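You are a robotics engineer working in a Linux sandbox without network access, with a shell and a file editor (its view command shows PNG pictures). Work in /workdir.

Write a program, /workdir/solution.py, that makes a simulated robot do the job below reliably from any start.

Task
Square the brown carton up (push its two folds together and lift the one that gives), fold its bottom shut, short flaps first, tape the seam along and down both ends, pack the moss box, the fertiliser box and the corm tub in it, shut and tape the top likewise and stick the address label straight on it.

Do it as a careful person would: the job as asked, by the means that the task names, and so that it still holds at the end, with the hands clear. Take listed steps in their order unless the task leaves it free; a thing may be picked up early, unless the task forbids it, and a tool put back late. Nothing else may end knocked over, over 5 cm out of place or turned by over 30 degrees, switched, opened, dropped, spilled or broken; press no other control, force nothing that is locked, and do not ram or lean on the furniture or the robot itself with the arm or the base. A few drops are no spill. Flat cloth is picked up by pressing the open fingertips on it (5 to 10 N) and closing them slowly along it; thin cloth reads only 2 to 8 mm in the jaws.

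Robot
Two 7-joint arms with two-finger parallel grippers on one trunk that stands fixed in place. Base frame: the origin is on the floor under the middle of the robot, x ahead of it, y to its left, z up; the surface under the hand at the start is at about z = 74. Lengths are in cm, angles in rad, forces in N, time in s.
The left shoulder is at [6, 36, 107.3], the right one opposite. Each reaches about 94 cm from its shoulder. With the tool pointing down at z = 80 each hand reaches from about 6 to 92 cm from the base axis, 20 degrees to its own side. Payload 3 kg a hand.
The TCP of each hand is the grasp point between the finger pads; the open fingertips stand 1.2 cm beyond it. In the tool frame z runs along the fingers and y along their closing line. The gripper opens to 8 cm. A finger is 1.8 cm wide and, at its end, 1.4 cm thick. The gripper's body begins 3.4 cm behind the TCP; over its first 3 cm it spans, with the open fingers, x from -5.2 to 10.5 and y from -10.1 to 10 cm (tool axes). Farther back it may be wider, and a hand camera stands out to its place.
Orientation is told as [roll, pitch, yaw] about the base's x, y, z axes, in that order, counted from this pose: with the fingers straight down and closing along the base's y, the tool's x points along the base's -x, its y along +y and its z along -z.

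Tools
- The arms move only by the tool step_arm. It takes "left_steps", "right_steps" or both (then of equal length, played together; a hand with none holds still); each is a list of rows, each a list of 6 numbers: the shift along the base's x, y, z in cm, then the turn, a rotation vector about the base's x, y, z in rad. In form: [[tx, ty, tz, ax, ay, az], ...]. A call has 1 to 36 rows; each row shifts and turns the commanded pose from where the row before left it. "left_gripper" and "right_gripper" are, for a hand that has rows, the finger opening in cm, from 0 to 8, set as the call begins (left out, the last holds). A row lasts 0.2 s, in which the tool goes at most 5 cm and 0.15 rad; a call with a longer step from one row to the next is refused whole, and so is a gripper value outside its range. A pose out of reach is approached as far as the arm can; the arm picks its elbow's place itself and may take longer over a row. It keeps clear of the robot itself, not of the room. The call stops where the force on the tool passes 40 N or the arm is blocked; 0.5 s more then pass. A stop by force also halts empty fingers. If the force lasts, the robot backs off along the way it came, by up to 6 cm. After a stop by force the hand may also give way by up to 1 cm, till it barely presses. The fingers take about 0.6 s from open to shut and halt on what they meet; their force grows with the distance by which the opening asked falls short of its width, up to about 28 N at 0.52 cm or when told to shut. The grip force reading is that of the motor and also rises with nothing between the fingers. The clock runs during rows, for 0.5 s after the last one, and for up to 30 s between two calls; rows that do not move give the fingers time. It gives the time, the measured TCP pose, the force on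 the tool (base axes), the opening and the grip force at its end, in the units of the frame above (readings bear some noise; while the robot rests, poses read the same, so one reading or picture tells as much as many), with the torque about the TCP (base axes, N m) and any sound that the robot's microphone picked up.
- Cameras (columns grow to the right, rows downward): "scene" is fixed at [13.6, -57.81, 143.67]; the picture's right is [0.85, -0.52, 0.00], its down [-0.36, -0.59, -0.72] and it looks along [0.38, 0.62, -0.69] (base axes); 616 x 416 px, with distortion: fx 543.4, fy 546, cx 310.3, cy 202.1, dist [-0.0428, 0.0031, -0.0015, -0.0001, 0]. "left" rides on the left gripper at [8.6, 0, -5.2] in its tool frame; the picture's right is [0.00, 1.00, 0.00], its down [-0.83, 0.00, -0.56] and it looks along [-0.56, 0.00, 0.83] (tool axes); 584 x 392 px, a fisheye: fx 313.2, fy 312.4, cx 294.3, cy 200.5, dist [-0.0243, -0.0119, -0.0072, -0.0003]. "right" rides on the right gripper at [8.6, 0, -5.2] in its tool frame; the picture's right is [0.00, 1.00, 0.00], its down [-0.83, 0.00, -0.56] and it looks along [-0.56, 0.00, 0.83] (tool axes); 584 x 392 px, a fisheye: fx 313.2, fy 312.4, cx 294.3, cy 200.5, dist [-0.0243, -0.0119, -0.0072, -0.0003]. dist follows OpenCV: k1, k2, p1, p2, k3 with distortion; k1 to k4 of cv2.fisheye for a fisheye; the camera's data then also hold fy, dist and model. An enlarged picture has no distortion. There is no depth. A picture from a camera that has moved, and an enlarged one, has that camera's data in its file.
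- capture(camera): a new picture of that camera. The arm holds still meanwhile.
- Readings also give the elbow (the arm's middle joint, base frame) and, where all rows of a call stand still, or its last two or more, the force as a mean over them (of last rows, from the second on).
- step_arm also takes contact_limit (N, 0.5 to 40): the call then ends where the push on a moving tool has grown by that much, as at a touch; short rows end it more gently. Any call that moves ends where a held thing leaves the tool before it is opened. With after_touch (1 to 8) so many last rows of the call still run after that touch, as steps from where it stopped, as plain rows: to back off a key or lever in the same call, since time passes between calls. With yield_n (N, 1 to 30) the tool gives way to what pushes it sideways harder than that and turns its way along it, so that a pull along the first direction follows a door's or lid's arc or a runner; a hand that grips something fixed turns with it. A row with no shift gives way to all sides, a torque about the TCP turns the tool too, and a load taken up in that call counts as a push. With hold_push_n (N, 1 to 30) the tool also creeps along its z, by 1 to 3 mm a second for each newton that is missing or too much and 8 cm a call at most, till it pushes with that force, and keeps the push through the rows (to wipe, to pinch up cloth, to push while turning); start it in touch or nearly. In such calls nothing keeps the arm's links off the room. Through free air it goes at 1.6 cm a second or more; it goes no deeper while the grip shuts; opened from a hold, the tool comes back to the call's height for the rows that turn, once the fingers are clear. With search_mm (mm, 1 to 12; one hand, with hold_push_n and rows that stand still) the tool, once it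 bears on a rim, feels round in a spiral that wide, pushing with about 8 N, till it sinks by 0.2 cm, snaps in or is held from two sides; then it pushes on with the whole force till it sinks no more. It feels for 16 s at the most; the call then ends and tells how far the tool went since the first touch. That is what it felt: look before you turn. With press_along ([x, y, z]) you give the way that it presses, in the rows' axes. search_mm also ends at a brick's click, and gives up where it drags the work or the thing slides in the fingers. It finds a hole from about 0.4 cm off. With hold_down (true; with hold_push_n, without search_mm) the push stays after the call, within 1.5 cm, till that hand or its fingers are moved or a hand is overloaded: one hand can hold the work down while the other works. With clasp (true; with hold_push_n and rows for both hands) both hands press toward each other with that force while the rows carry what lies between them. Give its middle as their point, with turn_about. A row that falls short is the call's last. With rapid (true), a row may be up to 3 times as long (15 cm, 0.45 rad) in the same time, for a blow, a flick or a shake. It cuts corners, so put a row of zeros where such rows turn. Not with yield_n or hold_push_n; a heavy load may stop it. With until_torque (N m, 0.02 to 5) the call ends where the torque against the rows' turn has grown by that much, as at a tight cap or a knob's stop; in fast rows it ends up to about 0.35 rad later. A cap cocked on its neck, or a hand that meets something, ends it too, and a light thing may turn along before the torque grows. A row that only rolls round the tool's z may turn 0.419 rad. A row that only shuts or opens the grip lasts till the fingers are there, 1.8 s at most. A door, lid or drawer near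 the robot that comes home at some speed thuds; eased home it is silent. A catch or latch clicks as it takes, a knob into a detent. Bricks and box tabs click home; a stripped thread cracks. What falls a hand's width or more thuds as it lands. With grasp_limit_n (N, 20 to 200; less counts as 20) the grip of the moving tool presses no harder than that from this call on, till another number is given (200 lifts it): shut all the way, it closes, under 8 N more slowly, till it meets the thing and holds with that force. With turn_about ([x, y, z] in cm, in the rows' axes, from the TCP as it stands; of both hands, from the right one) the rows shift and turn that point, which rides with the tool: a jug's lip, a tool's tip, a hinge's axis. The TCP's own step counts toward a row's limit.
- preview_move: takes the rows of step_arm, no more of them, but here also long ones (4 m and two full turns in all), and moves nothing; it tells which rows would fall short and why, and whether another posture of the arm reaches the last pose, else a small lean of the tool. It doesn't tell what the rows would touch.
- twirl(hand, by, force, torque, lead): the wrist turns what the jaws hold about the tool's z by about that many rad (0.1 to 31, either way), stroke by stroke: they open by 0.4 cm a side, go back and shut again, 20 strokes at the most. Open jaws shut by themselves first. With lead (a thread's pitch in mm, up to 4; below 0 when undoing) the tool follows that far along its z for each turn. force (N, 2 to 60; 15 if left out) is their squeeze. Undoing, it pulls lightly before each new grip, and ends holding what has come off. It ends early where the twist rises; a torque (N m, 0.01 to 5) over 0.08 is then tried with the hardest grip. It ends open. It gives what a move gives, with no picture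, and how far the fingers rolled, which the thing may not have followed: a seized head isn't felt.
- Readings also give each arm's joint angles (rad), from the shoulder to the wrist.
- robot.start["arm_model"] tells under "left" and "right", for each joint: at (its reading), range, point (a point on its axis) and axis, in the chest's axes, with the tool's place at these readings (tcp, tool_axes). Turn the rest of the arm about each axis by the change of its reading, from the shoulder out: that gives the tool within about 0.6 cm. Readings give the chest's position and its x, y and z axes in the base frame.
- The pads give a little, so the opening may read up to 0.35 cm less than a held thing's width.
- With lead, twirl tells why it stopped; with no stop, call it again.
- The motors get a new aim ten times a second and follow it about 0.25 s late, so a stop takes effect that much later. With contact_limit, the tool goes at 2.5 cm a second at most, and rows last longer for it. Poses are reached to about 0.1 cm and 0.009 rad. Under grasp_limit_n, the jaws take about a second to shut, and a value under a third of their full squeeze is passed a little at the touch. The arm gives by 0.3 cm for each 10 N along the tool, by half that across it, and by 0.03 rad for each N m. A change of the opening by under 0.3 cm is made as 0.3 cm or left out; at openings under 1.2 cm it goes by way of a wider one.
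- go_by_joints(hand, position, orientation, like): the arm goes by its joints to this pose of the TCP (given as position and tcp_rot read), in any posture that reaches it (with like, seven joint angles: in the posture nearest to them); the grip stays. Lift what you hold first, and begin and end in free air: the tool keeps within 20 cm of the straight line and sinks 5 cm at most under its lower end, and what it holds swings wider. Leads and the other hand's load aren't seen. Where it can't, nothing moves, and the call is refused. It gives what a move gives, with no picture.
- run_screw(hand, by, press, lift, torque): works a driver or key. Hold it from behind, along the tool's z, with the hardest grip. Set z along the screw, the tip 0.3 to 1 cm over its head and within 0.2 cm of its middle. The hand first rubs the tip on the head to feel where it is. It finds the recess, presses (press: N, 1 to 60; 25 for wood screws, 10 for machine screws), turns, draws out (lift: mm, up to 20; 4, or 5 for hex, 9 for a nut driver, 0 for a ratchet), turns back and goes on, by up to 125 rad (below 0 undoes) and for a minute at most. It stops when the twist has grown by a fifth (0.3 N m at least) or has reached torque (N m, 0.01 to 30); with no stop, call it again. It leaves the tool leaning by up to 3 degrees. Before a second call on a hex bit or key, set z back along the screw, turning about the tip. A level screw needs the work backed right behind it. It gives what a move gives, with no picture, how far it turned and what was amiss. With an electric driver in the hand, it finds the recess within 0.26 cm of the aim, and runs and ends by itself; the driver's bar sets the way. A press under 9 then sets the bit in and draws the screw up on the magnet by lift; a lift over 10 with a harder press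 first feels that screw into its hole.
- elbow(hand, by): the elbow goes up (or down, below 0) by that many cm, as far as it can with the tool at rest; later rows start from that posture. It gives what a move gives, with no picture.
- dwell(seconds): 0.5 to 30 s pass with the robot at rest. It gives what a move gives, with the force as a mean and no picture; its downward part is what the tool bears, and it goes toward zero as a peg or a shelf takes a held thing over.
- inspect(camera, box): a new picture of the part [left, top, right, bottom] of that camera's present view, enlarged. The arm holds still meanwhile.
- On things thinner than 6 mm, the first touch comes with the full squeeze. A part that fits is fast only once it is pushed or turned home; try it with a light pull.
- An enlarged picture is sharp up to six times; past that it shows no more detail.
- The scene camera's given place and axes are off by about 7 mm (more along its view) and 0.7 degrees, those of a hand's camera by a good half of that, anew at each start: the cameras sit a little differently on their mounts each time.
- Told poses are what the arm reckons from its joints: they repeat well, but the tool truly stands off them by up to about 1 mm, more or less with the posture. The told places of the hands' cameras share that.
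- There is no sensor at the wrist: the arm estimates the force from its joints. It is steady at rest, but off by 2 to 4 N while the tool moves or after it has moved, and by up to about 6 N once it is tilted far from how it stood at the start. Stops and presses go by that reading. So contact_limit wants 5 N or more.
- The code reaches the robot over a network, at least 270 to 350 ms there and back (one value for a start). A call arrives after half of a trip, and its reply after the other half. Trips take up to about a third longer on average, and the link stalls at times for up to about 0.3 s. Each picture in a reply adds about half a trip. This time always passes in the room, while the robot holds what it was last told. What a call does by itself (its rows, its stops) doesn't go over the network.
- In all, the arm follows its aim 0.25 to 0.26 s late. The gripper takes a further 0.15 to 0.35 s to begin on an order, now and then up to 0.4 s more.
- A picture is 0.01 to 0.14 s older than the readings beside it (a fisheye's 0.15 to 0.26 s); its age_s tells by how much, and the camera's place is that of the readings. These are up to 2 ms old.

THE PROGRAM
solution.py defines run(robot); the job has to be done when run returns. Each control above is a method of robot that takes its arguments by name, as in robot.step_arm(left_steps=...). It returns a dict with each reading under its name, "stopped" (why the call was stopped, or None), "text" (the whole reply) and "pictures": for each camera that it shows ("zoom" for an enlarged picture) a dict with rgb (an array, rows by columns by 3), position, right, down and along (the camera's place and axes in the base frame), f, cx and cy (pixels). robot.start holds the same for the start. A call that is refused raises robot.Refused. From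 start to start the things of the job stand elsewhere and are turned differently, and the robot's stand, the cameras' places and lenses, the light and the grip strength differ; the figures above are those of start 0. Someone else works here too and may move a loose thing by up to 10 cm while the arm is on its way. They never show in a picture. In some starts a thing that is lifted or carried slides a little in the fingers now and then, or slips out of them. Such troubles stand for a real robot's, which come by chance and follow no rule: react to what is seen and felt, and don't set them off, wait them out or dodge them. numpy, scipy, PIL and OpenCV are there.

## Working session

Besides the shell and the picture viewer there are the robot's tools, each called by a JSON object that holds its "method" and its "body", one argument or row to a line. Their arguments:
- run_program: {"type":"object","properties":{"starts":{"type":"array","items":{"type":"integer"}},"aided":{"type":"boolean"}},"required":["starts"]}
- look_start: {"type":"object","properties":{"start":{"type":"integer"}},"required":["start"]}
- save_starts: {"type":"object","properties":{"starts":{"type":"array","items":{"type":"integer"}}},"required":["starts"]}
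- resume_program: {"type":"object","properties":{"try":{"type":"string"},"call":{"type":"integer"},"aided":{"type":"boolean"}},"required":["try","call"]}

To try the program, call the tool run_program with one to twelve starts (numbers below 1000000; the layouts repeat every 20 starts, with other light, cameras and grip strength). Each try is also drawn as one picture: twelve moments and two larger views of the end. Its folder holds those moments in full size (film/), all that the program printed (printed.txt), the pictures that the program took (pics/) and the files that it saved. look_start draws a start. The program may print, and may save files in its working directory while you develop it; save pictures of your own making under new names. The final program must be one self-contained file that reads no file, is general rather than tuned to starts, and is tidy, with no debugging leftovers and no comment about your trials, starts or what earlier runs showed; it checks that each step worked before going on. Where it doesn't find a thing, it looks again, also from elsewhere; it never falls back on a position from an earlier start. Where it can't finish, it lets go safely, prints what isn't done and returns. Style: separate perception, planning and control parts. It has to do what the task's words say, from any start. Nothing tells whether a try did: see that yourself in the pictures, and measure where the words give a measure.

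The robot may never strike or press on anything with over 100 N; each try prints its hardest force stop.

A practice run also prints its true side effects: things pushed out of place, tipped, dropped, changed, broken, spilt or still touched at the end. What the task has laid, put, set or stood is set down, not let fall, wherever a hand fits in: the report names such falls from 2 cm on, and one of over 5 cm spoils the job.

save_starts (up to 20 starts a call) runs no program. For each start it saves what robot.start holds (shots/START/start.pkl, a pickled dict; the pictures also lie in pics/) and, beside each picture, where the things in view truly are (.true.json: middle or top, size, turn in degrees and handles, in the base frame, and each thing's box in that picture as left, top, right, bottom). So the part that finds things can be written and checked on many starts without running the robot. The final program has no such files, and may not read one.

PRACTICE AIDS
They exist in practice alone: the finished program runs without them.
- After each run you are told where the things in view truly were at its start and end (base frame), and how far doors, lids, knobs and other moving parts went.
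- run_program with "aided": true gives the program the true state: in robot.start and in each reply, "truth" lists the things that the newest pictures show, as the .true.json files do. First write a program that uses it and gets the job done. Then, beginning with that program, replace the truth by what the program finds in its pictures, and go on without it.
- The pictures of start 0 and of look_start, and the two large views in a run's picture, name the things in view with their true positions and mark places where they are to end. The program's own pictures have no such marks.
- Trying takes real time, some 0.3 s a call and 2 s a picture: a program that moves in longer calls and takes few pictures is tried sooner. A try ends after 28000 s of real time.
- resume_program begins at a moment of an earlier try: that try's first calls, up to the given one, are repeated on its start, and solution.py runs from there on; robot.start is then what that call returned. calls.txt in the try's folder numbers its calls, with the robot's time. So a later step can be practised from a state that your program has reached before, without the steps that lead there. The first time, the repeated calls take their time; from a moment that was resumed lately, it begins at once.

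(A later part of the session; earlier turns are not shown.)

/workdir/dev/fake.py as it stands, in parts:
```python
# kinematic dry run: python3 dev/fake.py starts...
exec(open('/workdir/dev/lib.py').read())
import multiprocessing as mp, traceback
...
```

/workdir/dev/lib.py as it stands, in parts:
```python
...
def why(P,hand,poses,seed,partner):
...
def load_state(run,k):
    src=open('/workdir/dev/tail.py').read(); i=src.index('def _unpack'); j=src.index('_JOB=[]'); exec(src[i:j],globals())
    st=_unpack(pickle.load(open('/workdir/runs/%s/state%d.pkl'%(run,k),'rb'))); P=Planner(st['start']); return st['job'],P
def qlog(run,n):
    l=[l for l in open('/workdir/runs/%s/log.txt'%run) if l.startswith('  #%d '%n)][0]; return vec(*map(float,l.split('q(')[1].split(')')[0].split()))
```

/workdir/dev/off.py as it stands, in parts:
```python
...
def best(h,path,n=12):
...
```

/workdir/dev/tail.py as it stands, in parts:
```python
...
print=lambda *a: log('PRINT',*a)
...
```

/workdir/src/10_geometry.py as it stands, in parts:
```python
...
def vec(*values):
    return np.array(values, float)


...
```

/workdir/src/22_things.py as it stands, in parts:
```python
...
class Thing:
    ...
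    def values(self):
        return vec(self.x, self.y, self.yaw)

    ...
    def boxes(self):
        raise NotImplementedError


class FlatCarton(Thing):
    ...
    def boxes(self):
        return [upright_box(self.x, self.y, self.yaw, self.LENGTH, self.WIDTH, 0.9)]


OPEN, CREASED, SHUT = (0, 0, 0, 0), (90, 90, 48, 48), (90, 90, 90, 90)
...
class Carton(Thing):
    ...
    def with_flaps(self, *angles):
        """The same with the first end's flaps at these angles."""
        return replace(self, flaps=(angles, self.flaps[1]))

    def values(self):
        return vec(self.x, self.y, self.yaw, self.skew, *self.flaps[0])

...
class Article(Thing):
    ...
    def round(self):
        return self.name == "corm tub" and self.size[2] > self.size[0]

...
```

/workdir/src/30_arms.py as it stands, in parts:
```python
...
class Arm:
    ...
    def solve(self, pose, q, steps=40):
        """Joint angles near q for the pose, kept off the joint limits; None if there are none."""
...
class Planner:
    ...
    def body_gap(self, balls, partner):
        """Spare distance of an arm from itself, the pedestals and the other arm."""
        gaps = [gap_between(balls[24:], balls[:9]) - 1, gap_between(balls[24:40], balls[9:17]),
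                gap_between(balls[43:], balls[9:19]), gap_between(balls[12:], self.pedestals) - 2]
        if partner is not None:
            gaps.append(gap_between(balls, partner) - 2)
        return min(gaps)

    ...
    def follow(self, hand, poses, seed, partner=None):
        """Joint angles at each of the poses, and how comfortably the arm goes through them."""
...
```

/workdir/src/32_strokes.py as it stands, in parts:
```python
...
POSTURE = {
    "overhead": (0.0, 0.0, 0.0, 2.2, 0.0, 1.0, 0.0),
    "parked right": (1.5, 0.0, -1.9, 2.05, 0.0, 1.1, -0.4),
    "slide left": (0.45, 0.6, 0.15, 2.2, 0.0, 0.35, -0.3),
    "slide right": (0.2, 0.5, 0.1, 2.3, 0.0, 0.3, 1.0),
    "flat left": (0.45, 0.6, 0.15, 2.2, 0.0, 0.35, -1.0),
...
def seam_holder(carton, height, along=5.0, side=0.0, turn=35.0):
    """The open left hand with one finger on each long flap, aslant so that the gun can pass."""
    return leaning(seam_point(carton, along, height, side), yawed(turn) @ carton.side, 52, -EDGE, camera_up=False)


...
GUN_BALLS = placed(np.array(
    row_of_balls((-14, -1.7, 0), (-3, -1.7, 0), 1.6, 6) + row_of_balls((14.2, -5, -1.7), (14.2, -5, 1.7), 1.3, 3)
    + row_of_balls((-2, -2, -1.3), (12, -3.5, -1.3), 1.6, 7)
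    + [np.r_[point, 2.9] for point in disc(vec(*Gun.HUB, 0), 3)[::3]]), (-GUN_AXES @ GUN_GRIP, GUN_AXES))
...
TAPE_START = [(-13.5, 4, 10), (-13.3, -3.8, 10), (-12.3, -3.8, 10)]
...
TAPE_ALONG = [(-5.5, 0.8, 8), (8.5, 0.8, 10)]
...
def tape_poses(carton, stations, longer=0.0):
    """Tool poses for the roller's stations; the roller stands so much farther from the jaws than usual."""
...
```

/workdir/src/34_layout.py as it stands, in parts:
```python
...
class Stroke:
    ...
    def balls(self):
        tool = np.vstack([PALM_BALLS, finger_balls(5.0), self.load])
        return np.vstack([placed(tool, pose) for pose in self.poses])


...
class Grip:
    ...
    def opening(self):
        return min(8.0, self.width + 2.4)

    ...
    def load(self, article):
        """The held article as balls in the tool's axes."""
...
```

```bash
cd /workdir && cat src/22_things* | sed -n 236,467p; cat dev/tail.py
```

```text
class Feeder(Thing):
    """The label feeder, its first axis from the peel bar to the back."""

    def solids(self):
        return [self.boxes()[0].corners()]

    def boxes(self):
        label = self.label()
        return [upright_box(self.x, self.y, self.yaw, 11.8, 12.0, 7.5),
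                upright_box(label.x, label.y, self.yaw, Label.LENGTH, Label.WIDTH, 7.5)]

    def label(self):
        """Where it offers its label."""
        return Label(*self.at(-3.95, 0, 0)[:2], self.yaw)


@dataclass
class Label(Thing):
    """The flat label, its first axis along its length."""
    z: float = 81.5
    LENGTH, WIDTH = 8.6, 5.6

    def boxes(self):
        return [upright_box(self.x, self.y, self.yaw, self.LENGTH, self.WIDTH, 0.0, floor=self.z)]


@dataclass
class Article(Thing):
    """One of the goods; size is its length, width and height as it rests."""
    name: str = ""
    size: tuple = ()

    @property
    def top(self):
        return TABLE + self.size[2]

    @property
    def round(self):
        return self.name == "corm tub" and self.size[2] > self.size[0]

    def steps(self):
        return vec(0.6, 0.6, 0.0 if self.round else 10.0)

    def boxes(self):
        return [upright_box(self.x, self.y, self.yaw, *self.size)]

    def solids(self):
        if self.name != "corm tub":
            return super().solids()
        if self.round:
            return [np.vstack([disc(self.at(0, 0, self.top - d), 2.55) for d in (0, 1.1)])]
        axes = np.column_stack([self.side, Z])
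        return [np.vstack([disc(self.at(2.6 - d, 0, TABLE + 2.55), 2.55, axes) for d in (0, 1.1)])]


# Colour and the ways of resting (the usual one first) of the goods, in the order of packing.
GOODS = {
    "moss box": ("green", [(9.5, 4.5, 4.0), (9.5, 4.0, 4.5), (4.5, 4.0, 9.5)]),
    "fertiliser box": ("yellow", [(7.0, 4.0, 3.0), (7.0, 3.0, 4.0), (4.0, 3.0, 7.0)]),
    "corm tub": ("purple", [(5.1, 5.1, 5.15), (5.15, 5.1, 5.1)]),
}
PRINTED = 0.5  # the least share of a printed thing's outline that shows its colour


def best_views(views, point, count=3):
    """The views that show the point most centrally and from nearest by."""
    def badness(view):
        ray = (point - view.place) @ view.axes
        around = point + 4 * level_grid(vec(-1, 0, 1), vec(-1, 0, 1), 0.0)
        return np.linalg.norm(ray) ** 2 / max(ray[2], 1.0) + 60 * (1 - view.sample(view.free, around).mean())
    return sorted(views, key=badness)[:count]


def find_thing(views, colour, z, size, guesses_at, reach, cover=0.7, **where):
    """Tries the guesses at each patch of the colour in turn."""
    for x, y in colour_spots(views, colour, z, size, **where):
        found = fit_outline(best_views(views, vec(x, y, z)), colour, guesses_at(x, y), reach, cover)
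        if found:
            return found
    return None


def find_flat_carton(views):
    flat = find_thing(views, "card", TABLE + 0.7, 16, lambda x, y: [
        FlatCarton(x, y, yaw) for yaw in range(-150, 0, 45)], 28, within=25.0)
    return flat and replace(flat, yaw=wrap(flat.yaw + 80, 180) - 80)


def find_gun(views, near=None):
    """The roll with its green hub marks the gun; the handle then gives its heading."""
    where = dict(near=vec(58, -45), within=25.0) if near is None else dict(near=near.at(*Gun.HUB, 0), within=16.0)
    for x, y in colour_spots(views, "green", 79.4, 6, count=4, **where):
        if colour_map(views, "card", disc(vec(x, y, 79.2), 4.7)[None]).mean() > -0.2:
            guesses = [Gun(*Gun(x, y, yaw).at(*-vec(*Gun.HUB), 0)[:2], yaw) for yaw in range(-180, 180, 15)]
            found = fit_outline(best_views(views, vec(x - 5, y, 78)), "green", guesses, 20)
            if found:
                return replace(found, yaw=wrap(found.yaw))
    return None


def find_feeder(views):
    feeder = find_thing(views, "dark", TABLE + 5, 10, lambda x, y: [Feeder(x, y, yaw) for yaw in (-15, 15)], 14,
                        PRINTED, near=vec(65, 12), within=20.0, count=3)
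    return feeder and replace(feeder, yaw=wrap(feeder.yaw, 90))


def find_article(views, name, any_way=False, **where):
    colour, sizes = GOODS[name]

    def guesses(x, y):
        ways = [Article(x, y, 0.0, name, size) for size in (sizes if any_way else sizes[:1])]
        return [replace(way, yaw=yaw) for way in ways
                for yaw in ([0] if way.round else range(0, 360 if name == "corm tub" else 180, 45))]
    return find_thing(views, colour, TABLE + sizes[0][2] - 0.7, 4, guesses, 9, PRINTED, count=4, **where)


def find_carton(views, guesses):
    """The carton in one of the guessed states, where it is guessed or else at a patch of card nearby."""
    found = fit_outline(views, "card", guesses, 27)
    for x, y in [] if found or not views else colour_spots(views, "card", TABLE + 6, 12, guesses[0].values(), 16.0, 1):
        found = fit_outline(views, "card", [replace(guess, x=x, y=y, yaw=guess.yaw + turn)
                                            for guess in guesses for turn in (-25, 0, 25)], 27)
    return found


def find_label(views, guess):
    return fit_outline(views, "bright", [guess], 8, PRINTED)


def coloured_share(views, colour, points):
    """The share of a grid of points at which the views show the colour."""
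    return float((colour_map(views, colour, points) > 0).mean())


def patch(centre, first, second):
    """A grid of points that reaches from the centre by the two vectors, either way."""
    steps = np.linspace(-1, 1, 21)
    return centre + steps[:, None, None] * first + steps[None, :, None] * second


def warmth(view, points, normal):
    """The median warmth of a patch of a face; nan if the view does not show it."""
    seen = view.sample(view.free, points) > 0.9
    if unit(view.place - points[0, 0]) @ normal < 0.15 or seen.mean() < 0.5:
        return np.nan
    return np.median(view.sample(view.tints, points)[..., 0][seen])


def untaped_parts(carton, views):
    """Where the shut upper end lacks its tape, which is more orange than the card beside it unless it glares."""
    top, width = carton.middle + 4.8 * Z, 0.8 * carton.side
    spots = [("the seam", top + along * carton.along, carton.along, Z) for along in (-8, -4, 0, 4, 8)]
    spots += [("the %s end" % hand, top - Carton.LONG * inward - 2.5 * Z, 0.4 * Z, -inward)
              for hand, inward in zip(HANDS, inwards(carton))]
    bare = set()
    for name, centre, length, normal in spots:
        tape, card = [vec(*[warmth(view, patch(centre + side * carton.side, length, width), normal) for view in views])
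                      for side in (0, 4.8)]
        if (tape < card + 0.08).any() and not (tape > card + 0.08).any():
            bare.add(name)
    return sorted(bare)


@dataclass
class Bench:
    """The table's outline and what stands round the work place."""
    outline: np.ndarray
    surroundings: list

    def inside(self, points):
        """How far points (..., 2 or 3) lie within the table's edge."""
        edges = np.roll(self.outline, -1, axis=0) - self.outline
        inward = np.c_[-edges[:, 1], edges[:, 0]] / np.linalg.norm(edges, axis=1)[:, None]
        return (points[..., :2] @ inward.T - (self.outline * inward).sum(axis=1)).min(axis=-1)


def find_bench(views, gun, feeder):
    """Maps the bare table, the foot of the leaflet behind the work place and the things right of the gun."""
    xs, ys = np.arange(15.0, 100, 0.5), np.arange(-85.0, 50, 0.5)
    grid = level_grid(xs, ys, TABLE)
    votes = sum((view.sample(view.evidence("table"), grid) > 0).astype(int) for view in views)
    bare = (votes >= 2) | (colour_map(views, "table", grid) > -0.2) & (votes > 0)
    bare = cv2.morphologyEx(bare.astype(np.uint8), cv2.MORPH_OPEN, np.ones((5, 5), np.uint8))
    _, labels, stats, _ = cv2.connectedComponentsWithStats(bare)
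    large = np.flatnonzero(stats[1:, cv2.CC_STAT_AREA] > 0.05 * stats[1:, cv2.CC_STAT_AREA].max()) + 1
    outline = cv2.convexHull(grid[np.isin(labels, large)][:, :2].astype(np.float32))[:, 0].astype(float)

    paper = cv2.blur(colour_map(views, "paper", grid), (3, 3)) > 0
    paper[xs < gun.x + 8] = False
    columns = np.flatnonzero((ys > gun.y + 15) & (ys < feeder.y - 12) & paper.any(axis=0))
    if len(columns) < 20:
        return None
    foot_x, foot_y = xs[paper[:, columns].argmax(axis=0)] - 0.5, ys[columns]
    foot = max((Thing(x, foot_y.mean(), yaw) for yaw in np.arange(-20.0, 21) for x in np.unique(foot_x)),
               key=lambda line: (np.abs((np.c_[foot_x - line.x, foot_y - line.y] @ line.along[:2])) < 0.7).sum())
    lean = yawed(foot.yaw) @ rotation(Y, 36)
    leaflet = Box(foot.at(0, 0, TABLE) + lean @ vec(15, 0, 16.5), lean, vec(15, 90, 16.5))

    gun_side = min(box.corners()[:, 1].min() for box in gun.boxes())
    strip = (np.abs(grid[..., 0] - gun.x + 6) < 12) & (grid[..., 1] < min(gun_side - 1, gun.y - 11))
    taken = np.sort(grid[strip & (votes == 0) & (Bench(outline, []).inside(grid) > 2)][:, 1])
    edge = max(taken[-10] if len(taken) > 10 else -99, gun.y - 15)
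    return Bench(outline, [leaflet, upright_box(gun.x, edge - 30, 0, 120, 60, 19)])


@dataclass
class World:
    """What is known to be on the bench; what is held or packed is left out."""
    bench: Bench
    gun: Gun
    feeder: Feeder
    carton: Thing
    goods: dict

    def fixed_boxes(self):
        return self.bench.surroundings + self.feeder.boxes()

    def boxes(self, without=None):
        things = [self.gun, self.carton, *self.goods.values()]
        return self.fixed_boxes() + [box for thing in things if thing and thing is not without for box in thing.boxes()]


def find_world(views):
    """Everything that the job needs."""
    gun, feeder = find_gun(views), find_feeder(views)
    bench = gun and feeder and find_bench(views, gun, feeder)
    goods = {name: find_article(views, name, near=vec(45, 10), within=25.0, bench=bench) for name in GOODS}
    found = {"tape gun": gun, "label feeder": feeder, "bench": bench, "carton": find_flat_carton(views), **goods}
    for name, thing in found.items():
        if thing is None:
            raise Trouble("the %s was not found" % name)
    return World(bench, gun, feeder, found["carton"], goods)


# ---------------- DEV TAIL ----------------
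import os, pickle, sys, traceback, base64, time as _time
_L=open('log.txt','w')
def log(*a):
    _L.write(' '.join(map(str,a))+'\n'); _L.flush()
print=lambda *a: log('PRINT',*a)
def _f(v,n=1): return '('+' '.join('%.*f'%(n,x) for x in v)+')'
class _D: n=0; truth={}; shots=[]; fits=[]; last={}; stage=''
class _Proxy:
    def __init__(s,r): s._r=r; s.start=r.start; s.Refused=r.Refused
    def __getattr__(s,name):
        fn=getattr(s._r,name)
        def call(**k):
            try: rep=fn(**k)
            except s._r.Refused as e:
                log('  REFUSED',name,str(e)[:120]); raise
            _D.n+=1
            fr=sys._getframe(1); chain=[]
            while fr:
                if type(fr.f_locals.get('self')).__name__=='Job' or fr.f_code.co_name=='roll': chain.append('%s:%d'%(fr.f_code.co_name,fr.f_lineno-JOB_LINE))
                fr=fr.f_back
            heard=[l[6:].strip() for l in rep.get('text','').splitlines() if l.startswith('heard:')]
            hs=[h for h in HANDS if h+'_steps' in k or k.get('hand')==h or k.get('camera')==h]
            txt="" if name in("capture","preview_move") else ' '.join('%s%s F%s o%.2f'%(h[0].upper(),_f(rep[h+'_position']),_f(rep[h+'_ft_force'],0),rep[h+'_opening']) for h in (hs or HANDS))
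            if name=='go_by_joints': txt+=' q'+_f(rep[hs[0]+'_joint angles'])
            n0=_D.n
            if name in('step_arm','dwell') and chain and any(c.split(':')[0] in PEEK for c in chain[:1+(chain[0][:4]=='roll')]):
                T={}
                for cam in('left','right','scene'):
                    r2=s._r.capture(camera=cam); _D.n+=1; T.update({x['name']:x for x in r2.get('truth') or []})
                    cv2.imwrite('p%d%s.png'%(n0,cam[0]),r2['pictures'][cam]['rgb'][:,:,::-1])
                try: t=true_of(T,Carton(0,0,0)); txt+=' |%s y%.0f %s'%(_f(t[0][:2]),t[1],t[2])
                except Exception: pass
                for nm in PEEK_THINGS:
                    if nm in T: txt+=' |%s%s y%.0f t%s'%(nm[:4],_f(T[nm]['centre']),T[nm]['yaw'],T[nm]['tilt'])
            if 'M' in PEEK and name!='capture': txt+=' M'+_f(rep[(hs or HANDS)[-1]+'_moment'],2)
            log('  #%d %s %s %s'%(n0,name[:4],'' if not chain else chain[0] if chain[0][:4]!='roll' or len(chain)<2 else chain[1],txt),*(['STOP',rep['stopped'][:70]] if rep.get('stopped') else []),*heard)
            if name=='capture':
                _D.truth=rep.get('truth') or []
                for x in _D.truth:
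                    if x['name'] in GOODS or x['name'] in('green tape gun','label feeder','brown carton'):
                        c=vec(*x['centre']); o=_D.last.get(x['name'])
                        if o is not None and np.linalg.norm(c-o)>0.5 and x['name']!='brown carton': log('  MOVED',x['name'],_f(o),'->',_f(c))
                        _D.last[x['name']]=c
            return rep
        return call
_shoot=Hands.shoot
def shoot(s,hand):
    sh=_shoot(s,hand); sh.n=_D.n; sh.truth=_D.truth
    _D.shots.append(dict(n=sh.n,hand=hand,picture=sh.picture,tool=sh.tool,opening=sh.opening,partner=sh.partner,truth=sh.truth,stage=_D.stage)); return sh
Hands.shoot=shoot
def true_of(T,thing):
    g=lambda n:T.get('brown carton '+n); C=lambda x:vec(*x['centre'])
    if isinstance(thing,(Carton,FlatCarton)):
        e=None
        for n,s in (('front top flap',1),('front bottom flap',-1),('back top flap',-1),('back bottom flap',1)):
            if g(n): e=s*unit(g(n)['axis']); break
        if e is None: return None
        yaw=math.degrees(math.atan2(e[1],e[0])); t=None
        for n in ('left wall','right wall','back wall'):
            if g(n): t=-unit(g(n)['axis'])
        if isinstance(thing,FlatCarton): m=C(T['brown carton'])+6.5*e
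        elif g('left wall') and g('right wall'): m=(C(g('left wall'))+C(g('right wall')))/2
        elif 'brown carton' in T and g('back wall'): m=(C(T['brown carton'])+C(g('back wall')))/2
        else: return None
        fl=' '.join(b[0].upper()+','.join('%d'%round(g(a+' '+b+' flap')['now']) if g(a+' '+b+' flap') else '?' for a in('left','right','front','back')) for b in('top','bottom'))
        return m,yaw,'z%.1f w%s %s'%(m[2],g('left wall') and round(g('left wall')['now']),fl),180
    name={Gun:'green tape gun',Feeder:'label feeder',Label:'address label'}.get(type(thing)) or thing.name
    if name not in T: return None
    x=T[name]; yaw=x['yaw']+(90 if x['size'][0]<x['size'][1] or isinstance(thing,Feeder) else 0)
    return C(x),yaw,'z%.1f tilt%s'%(x['centre'][2],x['tilt']),360 if isinstance(thing,Gun) else 90 if isinstance(thing,Feeder) else 180
_fit=fit_outline
def fit_outline(views,colour,guesses,*a,**k):
    r=_fit(views,colour,guesses,*a,**k)
    T={x['name']:x for v in views for x in v.shot.truth}; th=r or guesses[0]
    try: t=true_of(T,th)
    except Exception as e: t=None
    txt=''
    if t: d=vec(th.x,th.y,0)-t[0]; txt='ERR %.2f %.2f %.1f | %s'%(d@th.along,d@th.side,wrap(th.yaw-t[1],t[3]),t[2])
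    log('  FIT',type(th).__name__,getattr(th,'name','')[:4],'None' if r is None else _f(th.values()),'v%d'%len(views),txt)
    _D.fits.append(dict(ns=[v.shot.n for v in views],colour=colour,guesses=[(type(g).__name__,dict(g.__dict__)) for g in guesses],a=a,k=k,stage=_D.stage))
    return r
_share=coloured_share
def coloured_share(views,colour,points):
    r=_share(views,colour,points); log('  SHARE',colour,'%.2f'%r); return r
_unt=untaped_parts
def untaped_parts(c,views):
    prof=[]
    def D(p,q,n): return np.nanmax([-1]+[warmth(v,p,n)-warmth(v,q,n) for v in views])
    for inw in inwards(c):
        top=c.middle+4.8*Z-Carton.LONG*inw; W=lambda d,s:patch(top-d*Z+s*c.side,0.1*Z,0.5*c.side)
        prof.append('%.1f'%(0.25*sum(D(W(d,0),W(d,4.8),-inw)>0.09 for d in np.arange(0.125,8,0.25))))
    W=lambda a,s:patch(c.middle+4.8*Z+a*c.along+s*c.side,0.5*c.along,0.05*c.side)
    mid=['%.1f'%np.mean([s for s in np.arange(-5,5,0.2) if D(W(a,s),W(a,5.8),Z)>0.15] or [9]) for a in(-8,8)]
    r=_unt(c,views); log('  TAPE down',*prof,'off',*mid,r); return r
def _pack(o):
    if isinstance(o,(Thing,World,Bench,Box,Grip)): return ('@',type(o).__name__,_pack(o.__dict__))
    if isinstance(o,Stage): return ('$','SQUARING' if o is SQUARING else 'BOTTOM' if o is BOTTOM else 'TOP' if o is TOP else 'TURNING')
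    if isinstance(o,dict): return {_pack(k):_pack(v) for k,v in o.items()}
    if isinstance(o,list): return [_pack(v) for v in o]
    return o
def _unpack(o):
    if isinstance(o,tuple) and len(o) and isinstance(o[0],str) and o[0]=='@':
        x=object.__new__(globals()[o[1]]); x.__dict__.update(_unpack(o[2])); return x
    if isinstance(o,tuple) and len(o) and isinstance(o[0],str) and o[0]=='$': return globals()[o[1]]
    if isinstance(o,dict): return {_unpack(k):_unpack(v) for k,v in o.items()}
    if isinstance(o,list): return [_unpack(v) for v in o]
    return o
_JOB=[]
_steps=Job.steps
class _Stop(BaseException): pass
def steps(job):
    _JOB.append(job); out=[]; first=0
    if RESUME:
        st=_unpack(pickle.loads(base64.b64decode(RESUME))); first=st['k']; _D.n=st['n']
        job.__dict__.update(st['job']); job.held=job.lost=None; job.eyes.mounts,job.eyes.tables=st['eyes']; job.planner.__init__(st['start']); job.note()
    for k,(name,fn) in enumerate(_steps(job)):
        def step(k=k,name=name,fn=fn):
            if k>LAST: raise _Stop
            _D.stage=name; log('STEP',k,name,'call',_D.n,'t=%.0f'%job.hands.reading['t'])
            if k and not os.path.exists('state%d.pkl'%k): pickle.dump(_pack(dict(k=k,n=_D.n,start=_JOB[1],eyes=(job.eyes.mounts,job.eyes.tables),job={a:b for a,b in job.__dict__.items() if a not in('hands','planner','eyes','views','states')})),open('state%d.pkl'%k,'wb'))
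            try: fn()
            except Trouble as e:
                if STRICT: log('TROUBLE',k,e); raise _Stop
                raise
            if k==1: log('  PLACES',[_f(p.values()[:3]) for p in job.places.values()])
        if k>=first: out.append((name,step))
    _JOB.append(st['start'] if RESUME else {k:job.hands.robot.start[k] for k in('arm_model','chest position','chest axes')})
    return [('exp',lambda:exp(job))] if 'exp' in globals() else out
Job.steps=steps
_run=run
def run(robot):
    if RESUME: robot.start.update(pickle.loads(base64.b64decode(RESUME))['start'])
    try: _run(_Proxy(robot)); log('END')
    except _Stop: log('END (limit)')
    except Exception: log('CRASH',traceback.format_exc()[-700:])
    for sh in _D.shots:
        cv2.imwrite('s%d.png'%sh['n'],sh['picture']['rgb'][:,:,::-1]); sh['picture']={k:v for k,v in sh['picture'].items() if k!='rgb'}
    pickle.dump(dict(shots=_D.shots,fits=_D.fits,eyes=(_JOB[0].eyes.mounts,_JOB[0].eyes.tables)),open('data.pkl','wb'))
```

```bash
cd /workdir && ls -d runs/079*; d=$(ls -d runs/079*110); awk '/STEP 16/{f=1} f' $d/log.txt | grep -v capt | cut -c1-130 | head -32; d=$(ls -d runs/079*107); grep -n "snap" $d/log.txt | cut -c1-60; n=$(grep -n "snap" $d/log.txt | tail -1 | cut -d: -f1); sed -n "$((n-6)),$((n+12))p" $d/log.txt | cut -c1-140
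```

```text
runs/079_start102
runs/079_start107
runs/079_start108
runs/079_start109
runs/079_start110
runs/079_start114
STEP 16 stick the label on call 535 t=1318
  #536 go_b take_label:547 L(65.7 21.4 93.8) F(-0 0 -0) o7.98 q(0.2 0.3 0.1 2.1 -0.1 0.7 0.5)
  FIT Label  (70.1 22.0 11.2) v1 ERR 0.15 0.11 0.2 | z81.5 tilt0
  #538 go_b travel:28 L(60.9 20.3 86.5) F(1 2 -0) o7.98 q(0.3 0.3 -0.0 2.3 -2.2 0.5 -2.1)
  #539 step take_label:553 L(63.9 20.8 83.5) F(0 2 1) o6.00
  #540 step take_label:554 L(66.8 21.4 83.5) F(-0 1 -1) o4.98
  #541 step take_label:555 L(66.8 21.4 83.5) F(1 2 -2) o0.99
  #542 step take_label:556 L(65.3 21.0 85.1) F(0 2 -1) o0.99
  #543 step take_label:557 L(59.0 19.8 95.6) F(2 2 -2) o0.99
  #544 go_b travel:28 L(52.0 2.6 100.2) F(-1 0 -0) o1.02 q(0.5 0.1 0.1 2.2 0.6 0.7 -0.7)
  #545 go_b travel:28 L(46.0 -5.8 97.2) F(-2 0 1) o1.02 q(0.8 0.1 -0.1 2.3 1.2 0.7 -0.4)
  #546 go_b travel:28 R(55.6 -31.2 99.4) F(-2 1 -1) o4.50 q(1.0 -0.1 -1.0 2.4 0.6 0.9 -1.3)
  #547 go_b travel:28 R(51.0 -22.3 96.9) F(-1 -2 -0) o4.50 q(0.9 -0.1 -0.7 2.5 0.9 0.7 -1.7)
  #548 go_b travel:28 R(47.9 -19.2 95.6) F(0 1 0) o4.50 q(0.8 -0.2 -0.6 2.6 1.1 0.7 -1.9)
  #549 go_b travel:28 R(44.5 -17.0 94.0) F(-2 1 0) o4.50 q(0.8 -0.2 -0.5 2.7 1.2 0.6 -2.2)
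  #550 step stick_label:566 L(46.1 -5.8 90.2) F(-3 -0 0) o1.02
  #551 step stick_label:567 L(46.1 -5.8 87.3) F(-2 -1 1) o1.02
  #552 step stick_label:568 R(45.5 -10.9 87.0) F(-1 1 1) o2.49
  #553 step stick_label:569 R(45.5 -10.8 85.3) F(-5 5 23) o2.49
  #554 step stick_label:570 L(46.0 -6.1 86.1) F(-2 -1 -0) o1.80 STOP stopped in row 1 (right hand): the force on the tool passed i
PRINT Trouble while trying to stick the label on: a move was stopped: stopped in row 1 (right hand): the force on the tool passed 
  #555 step get_clear:615 R(45.2 -12.4 87.8) F(-1 2 0) o2.49
  #556 step get_clear:615 R(44.9 -14.5 96.0) F(-1 2 -1) o2.49
  #557 step get_clear:615 R(44.9 -14.6 106.1) F(-2 1 -1) o2.49
  #558 step get_clear:615 L(46.2 -4.4 89.0) F(-2 -1 0) o1.80
  #559 step get_clear:615 L(46.5 -2.4 97.2) F(-1 -0 -0) o1.80
  #560 step get_clear:615 L(46.5 -2.4 107.2) F(-3 0 -1) o1.80
  #561 go_b park:36 R(50.8 -21.2 104.8) F(-2 1 2) o2.49 q(0.8 -0.3 -0.7 2.5 0.7 0.8 -1.4)
  #562 go_b park:36 R(55.3 -31.1 102.8) F(-1 2 1) o2.49 q(1.0 -0.2 -1.0 2.3 0.5 0.9 -1.1)
  #563 go_b park:36 R(56.5 -57.2 107.8) F(-0 2 0) o2.49 q(1.3 -0.0 -1.7 2.0 -0.0 1.1 -0.4)
  #564 go_b views_round:52 L(51.6 3.1 105.4) F(1 -0 -0) o1.77 q(0.4 0.1 0.2 2.0 -0.1 1.1 -1.1)
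  #566 go_b views_round:52 L(40.4 -0.3 105.4) F(-0 -0 -1) o1.68 q(0.5 -0.1 0.3 2.2 0.0 1.1 0.0)
217:  #191 step end_tape:513 R(51.5 -33.8 107.6) F(-2 0 -4) 
  #185 step start_tape:494 R(52.3 -9.1 109.7) F(-2 4 8) o2.18 rip
  #186 step end_tape:508 L(51.7 -20.4 93.4) F(-1 -1 -1) o8.00
  #187 step end_tape:509 L(43.9 -10.6 95.3) F(-1 -3 1) o8.00 rip
  #188 step end_tape:510 R(51.8 -23.8 109.7) F(-2 4 7) o2.18 rip, rip, rip, rip
  #189 step end_tape:511 L(47.5 -10.7 93.3) F(-2 -1 2) o8.00
  #190 step end_tape:512 L(47.5 -10.8 91.2) F(-2 0 18) o8.00
  #191 step end_tape:513 R(51.5 -33.8 107.6) F(-2 0 -4) o2.62 snap
  #192 step end_tape:513 R(51.2 -40.1 103.0) F(-0 0 -5) o2.62
  #193 step finish_tape:499 R(51.1 -41.7 100.0) F(-1 -1 -5) o2.69
  #194 step finish_tape:501 R(51.2 -42.4 94.6) F(-1 -4 -3) o2.82
  #195 step finish_tape:499 R(51.1 -41.5 100.1) F(-0 2 -6) o2.85
  #196 step finish_tape:501 R(51.1 -42.0 94.6) F(-1 -3 -4) o2.85
  #197 step finish_tape:499 R(51.1 -41.4 100.1) F(-2 1 -7) o2.85
  #198 step finish_tape:501 R(51.1 -41.3 94.7) F(0 -3 -5) o2.85
  #199 step end_tape:517 R(51.1 -39.7 98.5) F(-1 0 -7) o2.85
  #200 step end_tape:517 R(51.2 -37.4 100.8) F(-0 -6 0) o2.78
  #201 step end_tape:517 R(51.3 -35.5 102.1) F(-3 -7 -0) o2.69
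  #202 step end_tape:517 R(51.4 -34.1 102.8) F(-0 -6 1) o2.62
  #203 step end_tape:517 R(51.3 -32.8 103.2) F(-0 -7 0) o2.59
```

```bash
cd /workdir && cat dev/lib.py | head -70; cat fk
```

```text
import pickle,sys,time,glob,os,json
for f in sorted(glob.glob('/workdir/src/*.py')): exec(compile(open(f).read(),f,'exec'))
np.set_printoptions(precision=2,suppress=True,linewidth=200)
def survey(s):
    shots,T=pickle.load(open(f'/workdir/runs/059_start{s}/survey.pkl','rb')); return [Shot(**x) for x in shots],T
SS=[0,1,2,8,13,14,17,19]
def tile(ims,cols,sc=1,out='/tmp/a.png'):
    ims=[cv2.resize(i if i.ndim==3 else np.dstack([i]*3),None,fx=sc,fy=sc,interpolation=cv2.INTER_AREA) for i in ims]
    h=max(i.shape[0] for i in ims); w=max(i.shape[1] for i in ims)
    ims=[np.pad(i,((0,h-i.shape[0]),(0,w-i.shape[1]),(0,0))) for i in ims]
    while len(ims)%cols: ims.append(ims[0]*0)
    cv2.imwrite(out,np.vstack([np.hstack(ims[i:i+cols]) for i in range(0,len(ims),cols)])[:,:,::-1])
def sviews(s):
    shots,T=survey(s)
    if not os.path.exists(f'/tmp/mm{s}.pkl'): pickle.dump(find_mounts(shots),open(f'/tmp/mm{s}.pkl','wb'))
    m=pickle.load(open(f'/tmp/mm{s}.pkl','rb')); tt={h:table_tints([x for x in shots if x.hand==h]) for h in HANDS}
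    return [View(x,m[x.hand],tt[x.hand]) for x in shots],T
def err(th,c,yaw,per=180):
    if th is None: return '      NONE      '
    d=vec(th.x,th.y,0)-c; e=heading(yaw); return '%5.2f %5.2f %4.1f'%(d@e,d@across(e),wrap(th.yaw-yaw,per))
def start(s): return pickle.load(open(f'/workdir/shots/{s}/start.pkl','rb'))
def why(P,hand,poses,seed,partner):
    arm=P.arms[hand]; q=vec(*seed)
    for pose in poses:
        q=arm.solve(pose,q)
        if q is None: print('   none'); return
        b=P.balls(hand,q)
        def am(a,c,o1=0,o2=0):
            d=np.linalg.norm(a[:,None,:3]-c[None,:,:3],axis=2)-a[:,None,3]-c[None,:,3]; i,j=np.unravel_index(d.argmin(),d.shape); return '%.1f(%d,%d)'%(d.min(),i+o1,j+o2)
        print('   ',q,'room %.2f'%arm.room(q),am(b[24:],b[:9],24),am(b[24:40],b[9:17],24,9),am(b[43:],b[9:19],43,9),am(b[12:],P.pedestals,12),'arms',am(b,partner) if partner is not None else '')
def whyg(P,g):
    partner=None
    for s in g:
        P.load[s.hand]=s.load; P.opening[s.hand]=5; print(s.posture)
        why(P,s.hand,s.poses,POSTURE[s.posture],partner)
        q,m=P.follow(s.hand,s.poses,vec(*POSTURE[s.posture]),partner)
        partner=None if q is None else P.balls(s.hand,q[0])
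class Run:
    def __init__(s,name):
        s.d=d='/workdir/runs/'+name; D=pickle.load(open(d+'/data.pkl','rb')); s.fits=D['fits']; s.mounts,s.tables=D['eyes']; s.shots={x['n']:x for x in D['shots']}
    def view(s,n):
        x=s.shots[n]; pic=dict(x['picture'],rgb=np.ascontiguousarray(cv2.imread(s.d+'/s%d.png'%n)[:,:,::-1]))
        sh=Shot(x['hand'],pic,x['tool'],x['opening'],x['partner']); sh.truth=x['truth']; return View(sh,s.mounts[sh.hand],s.tables[sh.hand])
def overlay(v,things=(),colour=None):
    im=v.shot.picture['rgb'].copy()
    if colour: im=np.dstack([((v.evidence(colour)+1)*127).astype(np.uint8)]*3)
    im[v.free==0]//=2
    for th,c in zip(things,((255,0,0),(0,255,0),(0,0,255))):
        for S in th.solids():
            S2=np.vstack([S]+[(S+x)/2 for x in S]); cv2.polylines(im,[cv2.convexHull(v.shot.pixels((S2-v.place)@v.axes).astype(np.int32))],True,c)
    return im
def true_carton(T,guess):
    g=lambda n:T.get('brown carton '+n); C=lambda x:vec(*x['centre']); e=None
    for n,s in (('front top flap',1),('front bottom flap',-1),('back top flap',-1),('back bottom flap',1)):
        if g(n): e=s*unit(g(n)['axis']); break
    if e is None or not(g('left wall') and g('right wall')): return None
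    yaw=math.degrees(math.atan2(e[1],e[0])); m=(C(g('left wall'))+C(g('right wall')))/2
    up='bottom' if guess.stance=='on flaps' or (guess.stance=='lying' and guess.flaps[1]==OPEN) else 'top'; dn='top' if up=='bottom' else 'bottom'
    names=('left','right','front','back') if up=='bottom' else ('left','right','back','front')
    fl=lambda end,k:tuple(g(a+' '+end+' flap')['now'] if g(a+' '+end+' flap') else guess.flaps[k][i] for i,a in enumerate(names))
    sk=(90-g('left wall')['now'])*(1 if up=='bottom' else -1)
    return Carton(m[0],m[1],guess.yaw+wrap(yaw-guess.yaw,180),guess.stance,(fl(up,0),fl(dn,1)),sk)
def carton_cases(runs):
    for name in runs:
        R=Run(name)
        for f in R.fits:
            if f['guesses'][0][0]=='Carton' and f['ns']:
                gs=[Carton(**g[1]) for g in f['guesses']]; vs=[R.view(n) for n in f['ns']]
                T={x['name']:x for v in vs for x in v.shot.truth}; t=true_carton(T,gs[0])
                if t:
cd /workdir; OMP_NUM_THREADS=1 python3 dev/fake.py $* 2>&1 | sed 's/fold_long_flaps.arms40-44 1.2@...//; s/take_label.fixedl 0.4@... stick_label.arms48-48 -1.7@...//' | cut -c1-420
```

```bash
cd /workdir && cp -r src bak/src_080 && tail -22 dev/lib.py | cut -c1-200; grep -B8 -A3 "no way" runs/079_start108/log.txt | cut -c1-150 | head -24; grep -h "stick_label:569" runs/07*/log.txt | cut -c1-90 | tail -8
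```

```text
    up='bottom' if guess.stance=='on flaps' or (guess.stance=='lying' and guess.flaps[1]==OPEN) else 'top'; dn='top' if up=='bottom' else 'bottom'
    names=('left','right','front','back') if up=='bottom' else ('left','right','back','front')
    fl=lambda end,k:tuple(g(a+' '+end+' flap')['now'] if g(a+' '+end+' flap') else guess.flaps[k][i] for i,a in enumerate(names))
    sk=(90-g('left wall')['now'])*(1 if up=='bottom' else -1)
    return Carton(m[0],m[1],guess.yaw+wrap(yaw-guess.yaw,180),guess.stance,(fl(up,0),fl(dn,1)),sk)
def carton_cases(runs):
    for name in runs:
        R=Run(name)
        for f in R.fits:
            if f['guesses'][0][0]=='Carton' and f['ns']:
                gs=[Carton(**g[1]) for g in f['guesses']]; vs=[R.view(n) for n in f['ns']]
                T={x['name']:x for v in vs for x in v.shot.truth}; t=true_carton(T,gs[0])
                if t:
                    if 'green tape gun' in T:
                        x=T['green tape gun']
                        for v in vs: v.hide([b.widened() for b in Gun(*x['centre'][:2],x['yaw']).boxes()])
                    yield name,f,vs,gs,t
def load_state(run,k):
    src=open('/workdir/dev/tail.py').read(); i=src.index('def _unpack'); j=src.index('_JOB=[]'); exec(src[i:j],globals())
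    st=_unpack(pickle.load(open('/workdir/runs/%s/state%d.pkl'%(run,k),'rb'))); P=Planner(st['start']); return st['job'],P
def qlog(run,n):
    l=[l for l in open('/workdir/runs/%s/log.txt'%run) if l.startswith('  #%d '%n)][0]; return vec(*map(float,l.split('q(')[1].split(')')[0].split()))
  #174 go_b travel:28 R(52.0 -44.5 112.0) F(-2 0 -4) o2.19 q(-0.1 -0.4 -0.1 2.5 -0.1 0.8 0.1)
  #175 go_b travel:28 L(61.1 25.4 126.7) F(2 0 -0) o5.00 q(0.7 -0.2 -0.6 1.9 0.3 1.1 0.6)
  #176 go_b travel:28 L(61.8 7.2 104.5) F(1 -0 -0) o5.00 q(1.4 0.4 -1.0 1.8 0.2 1.1 1.0)
  #177 go_b travel:28 L(49.7 -13.8 106.3) F(-1 -0 -2) o5.00 q(2.1 1.1 -1.4 1.7 0.2 1.1 1.4)
  #178 go_b travel:28 L(49.8 -13.7 100.3) F(-0 -2 -2) o5.00 q(2.0 1.1 -1.3 1.7 0.2 1.0 1.5)
  #179 step hold_shut:423 L(49.7 -13.7 96.3) F(-1 -0 -1) o8.00
  #180 step hold_shut:424 L(49.9 -13.7 92.2) F(0 -1 6) o8.00
  #181 step hold_shut:425 L(49.7 -13.9 91.3) F(-0 -2 17) o8.00
PRINT Trouble while trying to tape the bottom: no way found for the right arm.
  #182 go_b travel:28 R(62.5 -41.0 102.5) F(-2 1 -4) o2.19 q(-0.3 -0.0 0.3 2.3 -0.7 0.5 0.1)
  #183 go_b travel:28 R(59.1 -41.8 97.3) F(0 -1 -3) o2.19 q(-0.4 -0.0 0.2 2.5 -0.8 0.4 0.4)
  #184 go_b travel:28 R(54.9 -41.7 92.7) F(1 0 -4) o2.19 q(-0.4 0.0 0.2 2.6 -0.9 0.2 0.6)
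  #553 step stick_label:569 R(45.5 -10.8 85.3) F(-5 5 23) o2.49
  #582 step stick_label:569 R(45.3 -10.9 85.0) F(-4 1 16) o2.46
```

```bash
cd /workdir && cat > /tmp/t3.py <<'E'
exec(open('/workdir/dev/lib.py').read())
job,P=load_state('079_start108',6); c=job['world'].carton; print(c.values()[:3],[p.values()[:3] for p in job['places'].values()])
P.boxes=replace(job['world'],gun=None,carton=c.with_flaps(*SHUT)).boxes(); P.load['right']=GUN_BALLS; P.opening['right']=2.2
ql=P.arms['left'].solve(seam_holder(c,-0.9),qlog('079_start108',178)); partner=P.balls('left',ql)
for st in (TAPE_START[0],(-13.5,4,5),(-13.5,4,0),(-13.5,4,15),(-13.5,7,10),(-13.5,1,10),(-13.3,-3.8,10)):
    poses=tape_poses(c,[st]+TAPE_START[1:]+TAPE_ALONG[:1]); best=[]
    for k in range(40):
        seed=vec(*POSTURE['tape'])+P.random.normal(0,0.4,7)*(k>0)
        tr,m=P.follow('right',poses,seed,partner)
        if tr: best.append((round(m,1),round(P.body_gap(P.balls('right',tr[0]),partner),1),tr[0]))
    print(st,best[0] if best else None,max(best,key=lambda b:b[0]) if best else None)
why(P,'right',tape_poses(c,TAPE_START+TAPE_ALONG[:1]),POSTURE['tape'],partner)
E
python3 /tmp/t3.py
```

```text
[ 50.03  -8.46 -89.28] [array([ 49.5 ,  -8.86, -91.  ]), array([ 48.  ,  -8.86, -81.  ]), array([ 49.5 ,  -8.86, -91.  ]), array([ 46.5 ,  -8.86, -91.  ])]
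(-13.5, 4, 10) (-1.7, -1.7, array([0.31, 1.05, 0.51, 0.63, 0.61, 2.42, 0.95])) (-1.4, -1.4, array([0.35, 1.05, 0.41, 0.62, 0.68, 2.44, 0.93]))
(-13.5, 4, 5) None None
(-13.5, 4, 0) None None
(-13.5, 4, 15) (0.0, 2.4, array([0.24, 0.94, 0.51, 0.84, 0.6 , 2.35, 0.79])) (0.0, 2.4, array([0.24, 0.94, 0.51, 0.84, 0.6 , 2.35, 0.79]))
(-13.5, 7, 10) (-6.9, -6.9, array([0.2 , 1.29, 1.35, 0.49, 0.05, 2.43, 1.27])) (-6.9, -6.9, array([0.2 , 1.29, 1.35, 0.49, 0.05, 2.43, 1.27]))
(-13.5, 1, 10) (-0.7, -0.7, array([0.29, 1.03, 0.49, 0.74, 0.57, 2.36, 0.87])) (-0.5, -0.5, array([0.33, 1.02, 0.41, 0.73, 0.63, 2.38, 0.84]))
(-13.3, -3.8, 10) (-0.5, -0.5, array([0.28, 1.03, 0.47, 0.85, 0.51, 2.28, 0.77])) (-0.4, -0.4, array([0.31, 1.02, 0.41, 0.84, 0.55, 2.3 , 0.74]))
    [0.31 1.05 0.51 0.63 0.61 2.42 0.95] room 0.53 20.7(24,8) 8.3(33,16) 6.0(43,16) 36.8(12,9) arms 0.3(6,40)
    [0.3  1.02 0.43 0.85 0.54 2.29 0.75] room 0.70 21.6(50,8) 10.2(34,16) 6.0(43,16) 36.8(12,9) arms 1.6(6,40)
    [0.28 0.99 0.42 0.9  0.53 2.28 0.72] room 0.74 21.6(50,8) 10.4(34,16) 6.0(43,16) 36.7(12,9) arms 2.8(8,20)
    [0.18 0.82 0.41 1.07 0.52 2.34 0.69] room 0.78 20.4(50,8) 10.2(34,16) 5.4(43,16) 36.2(12,9) arms 4.5(56,48)
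```

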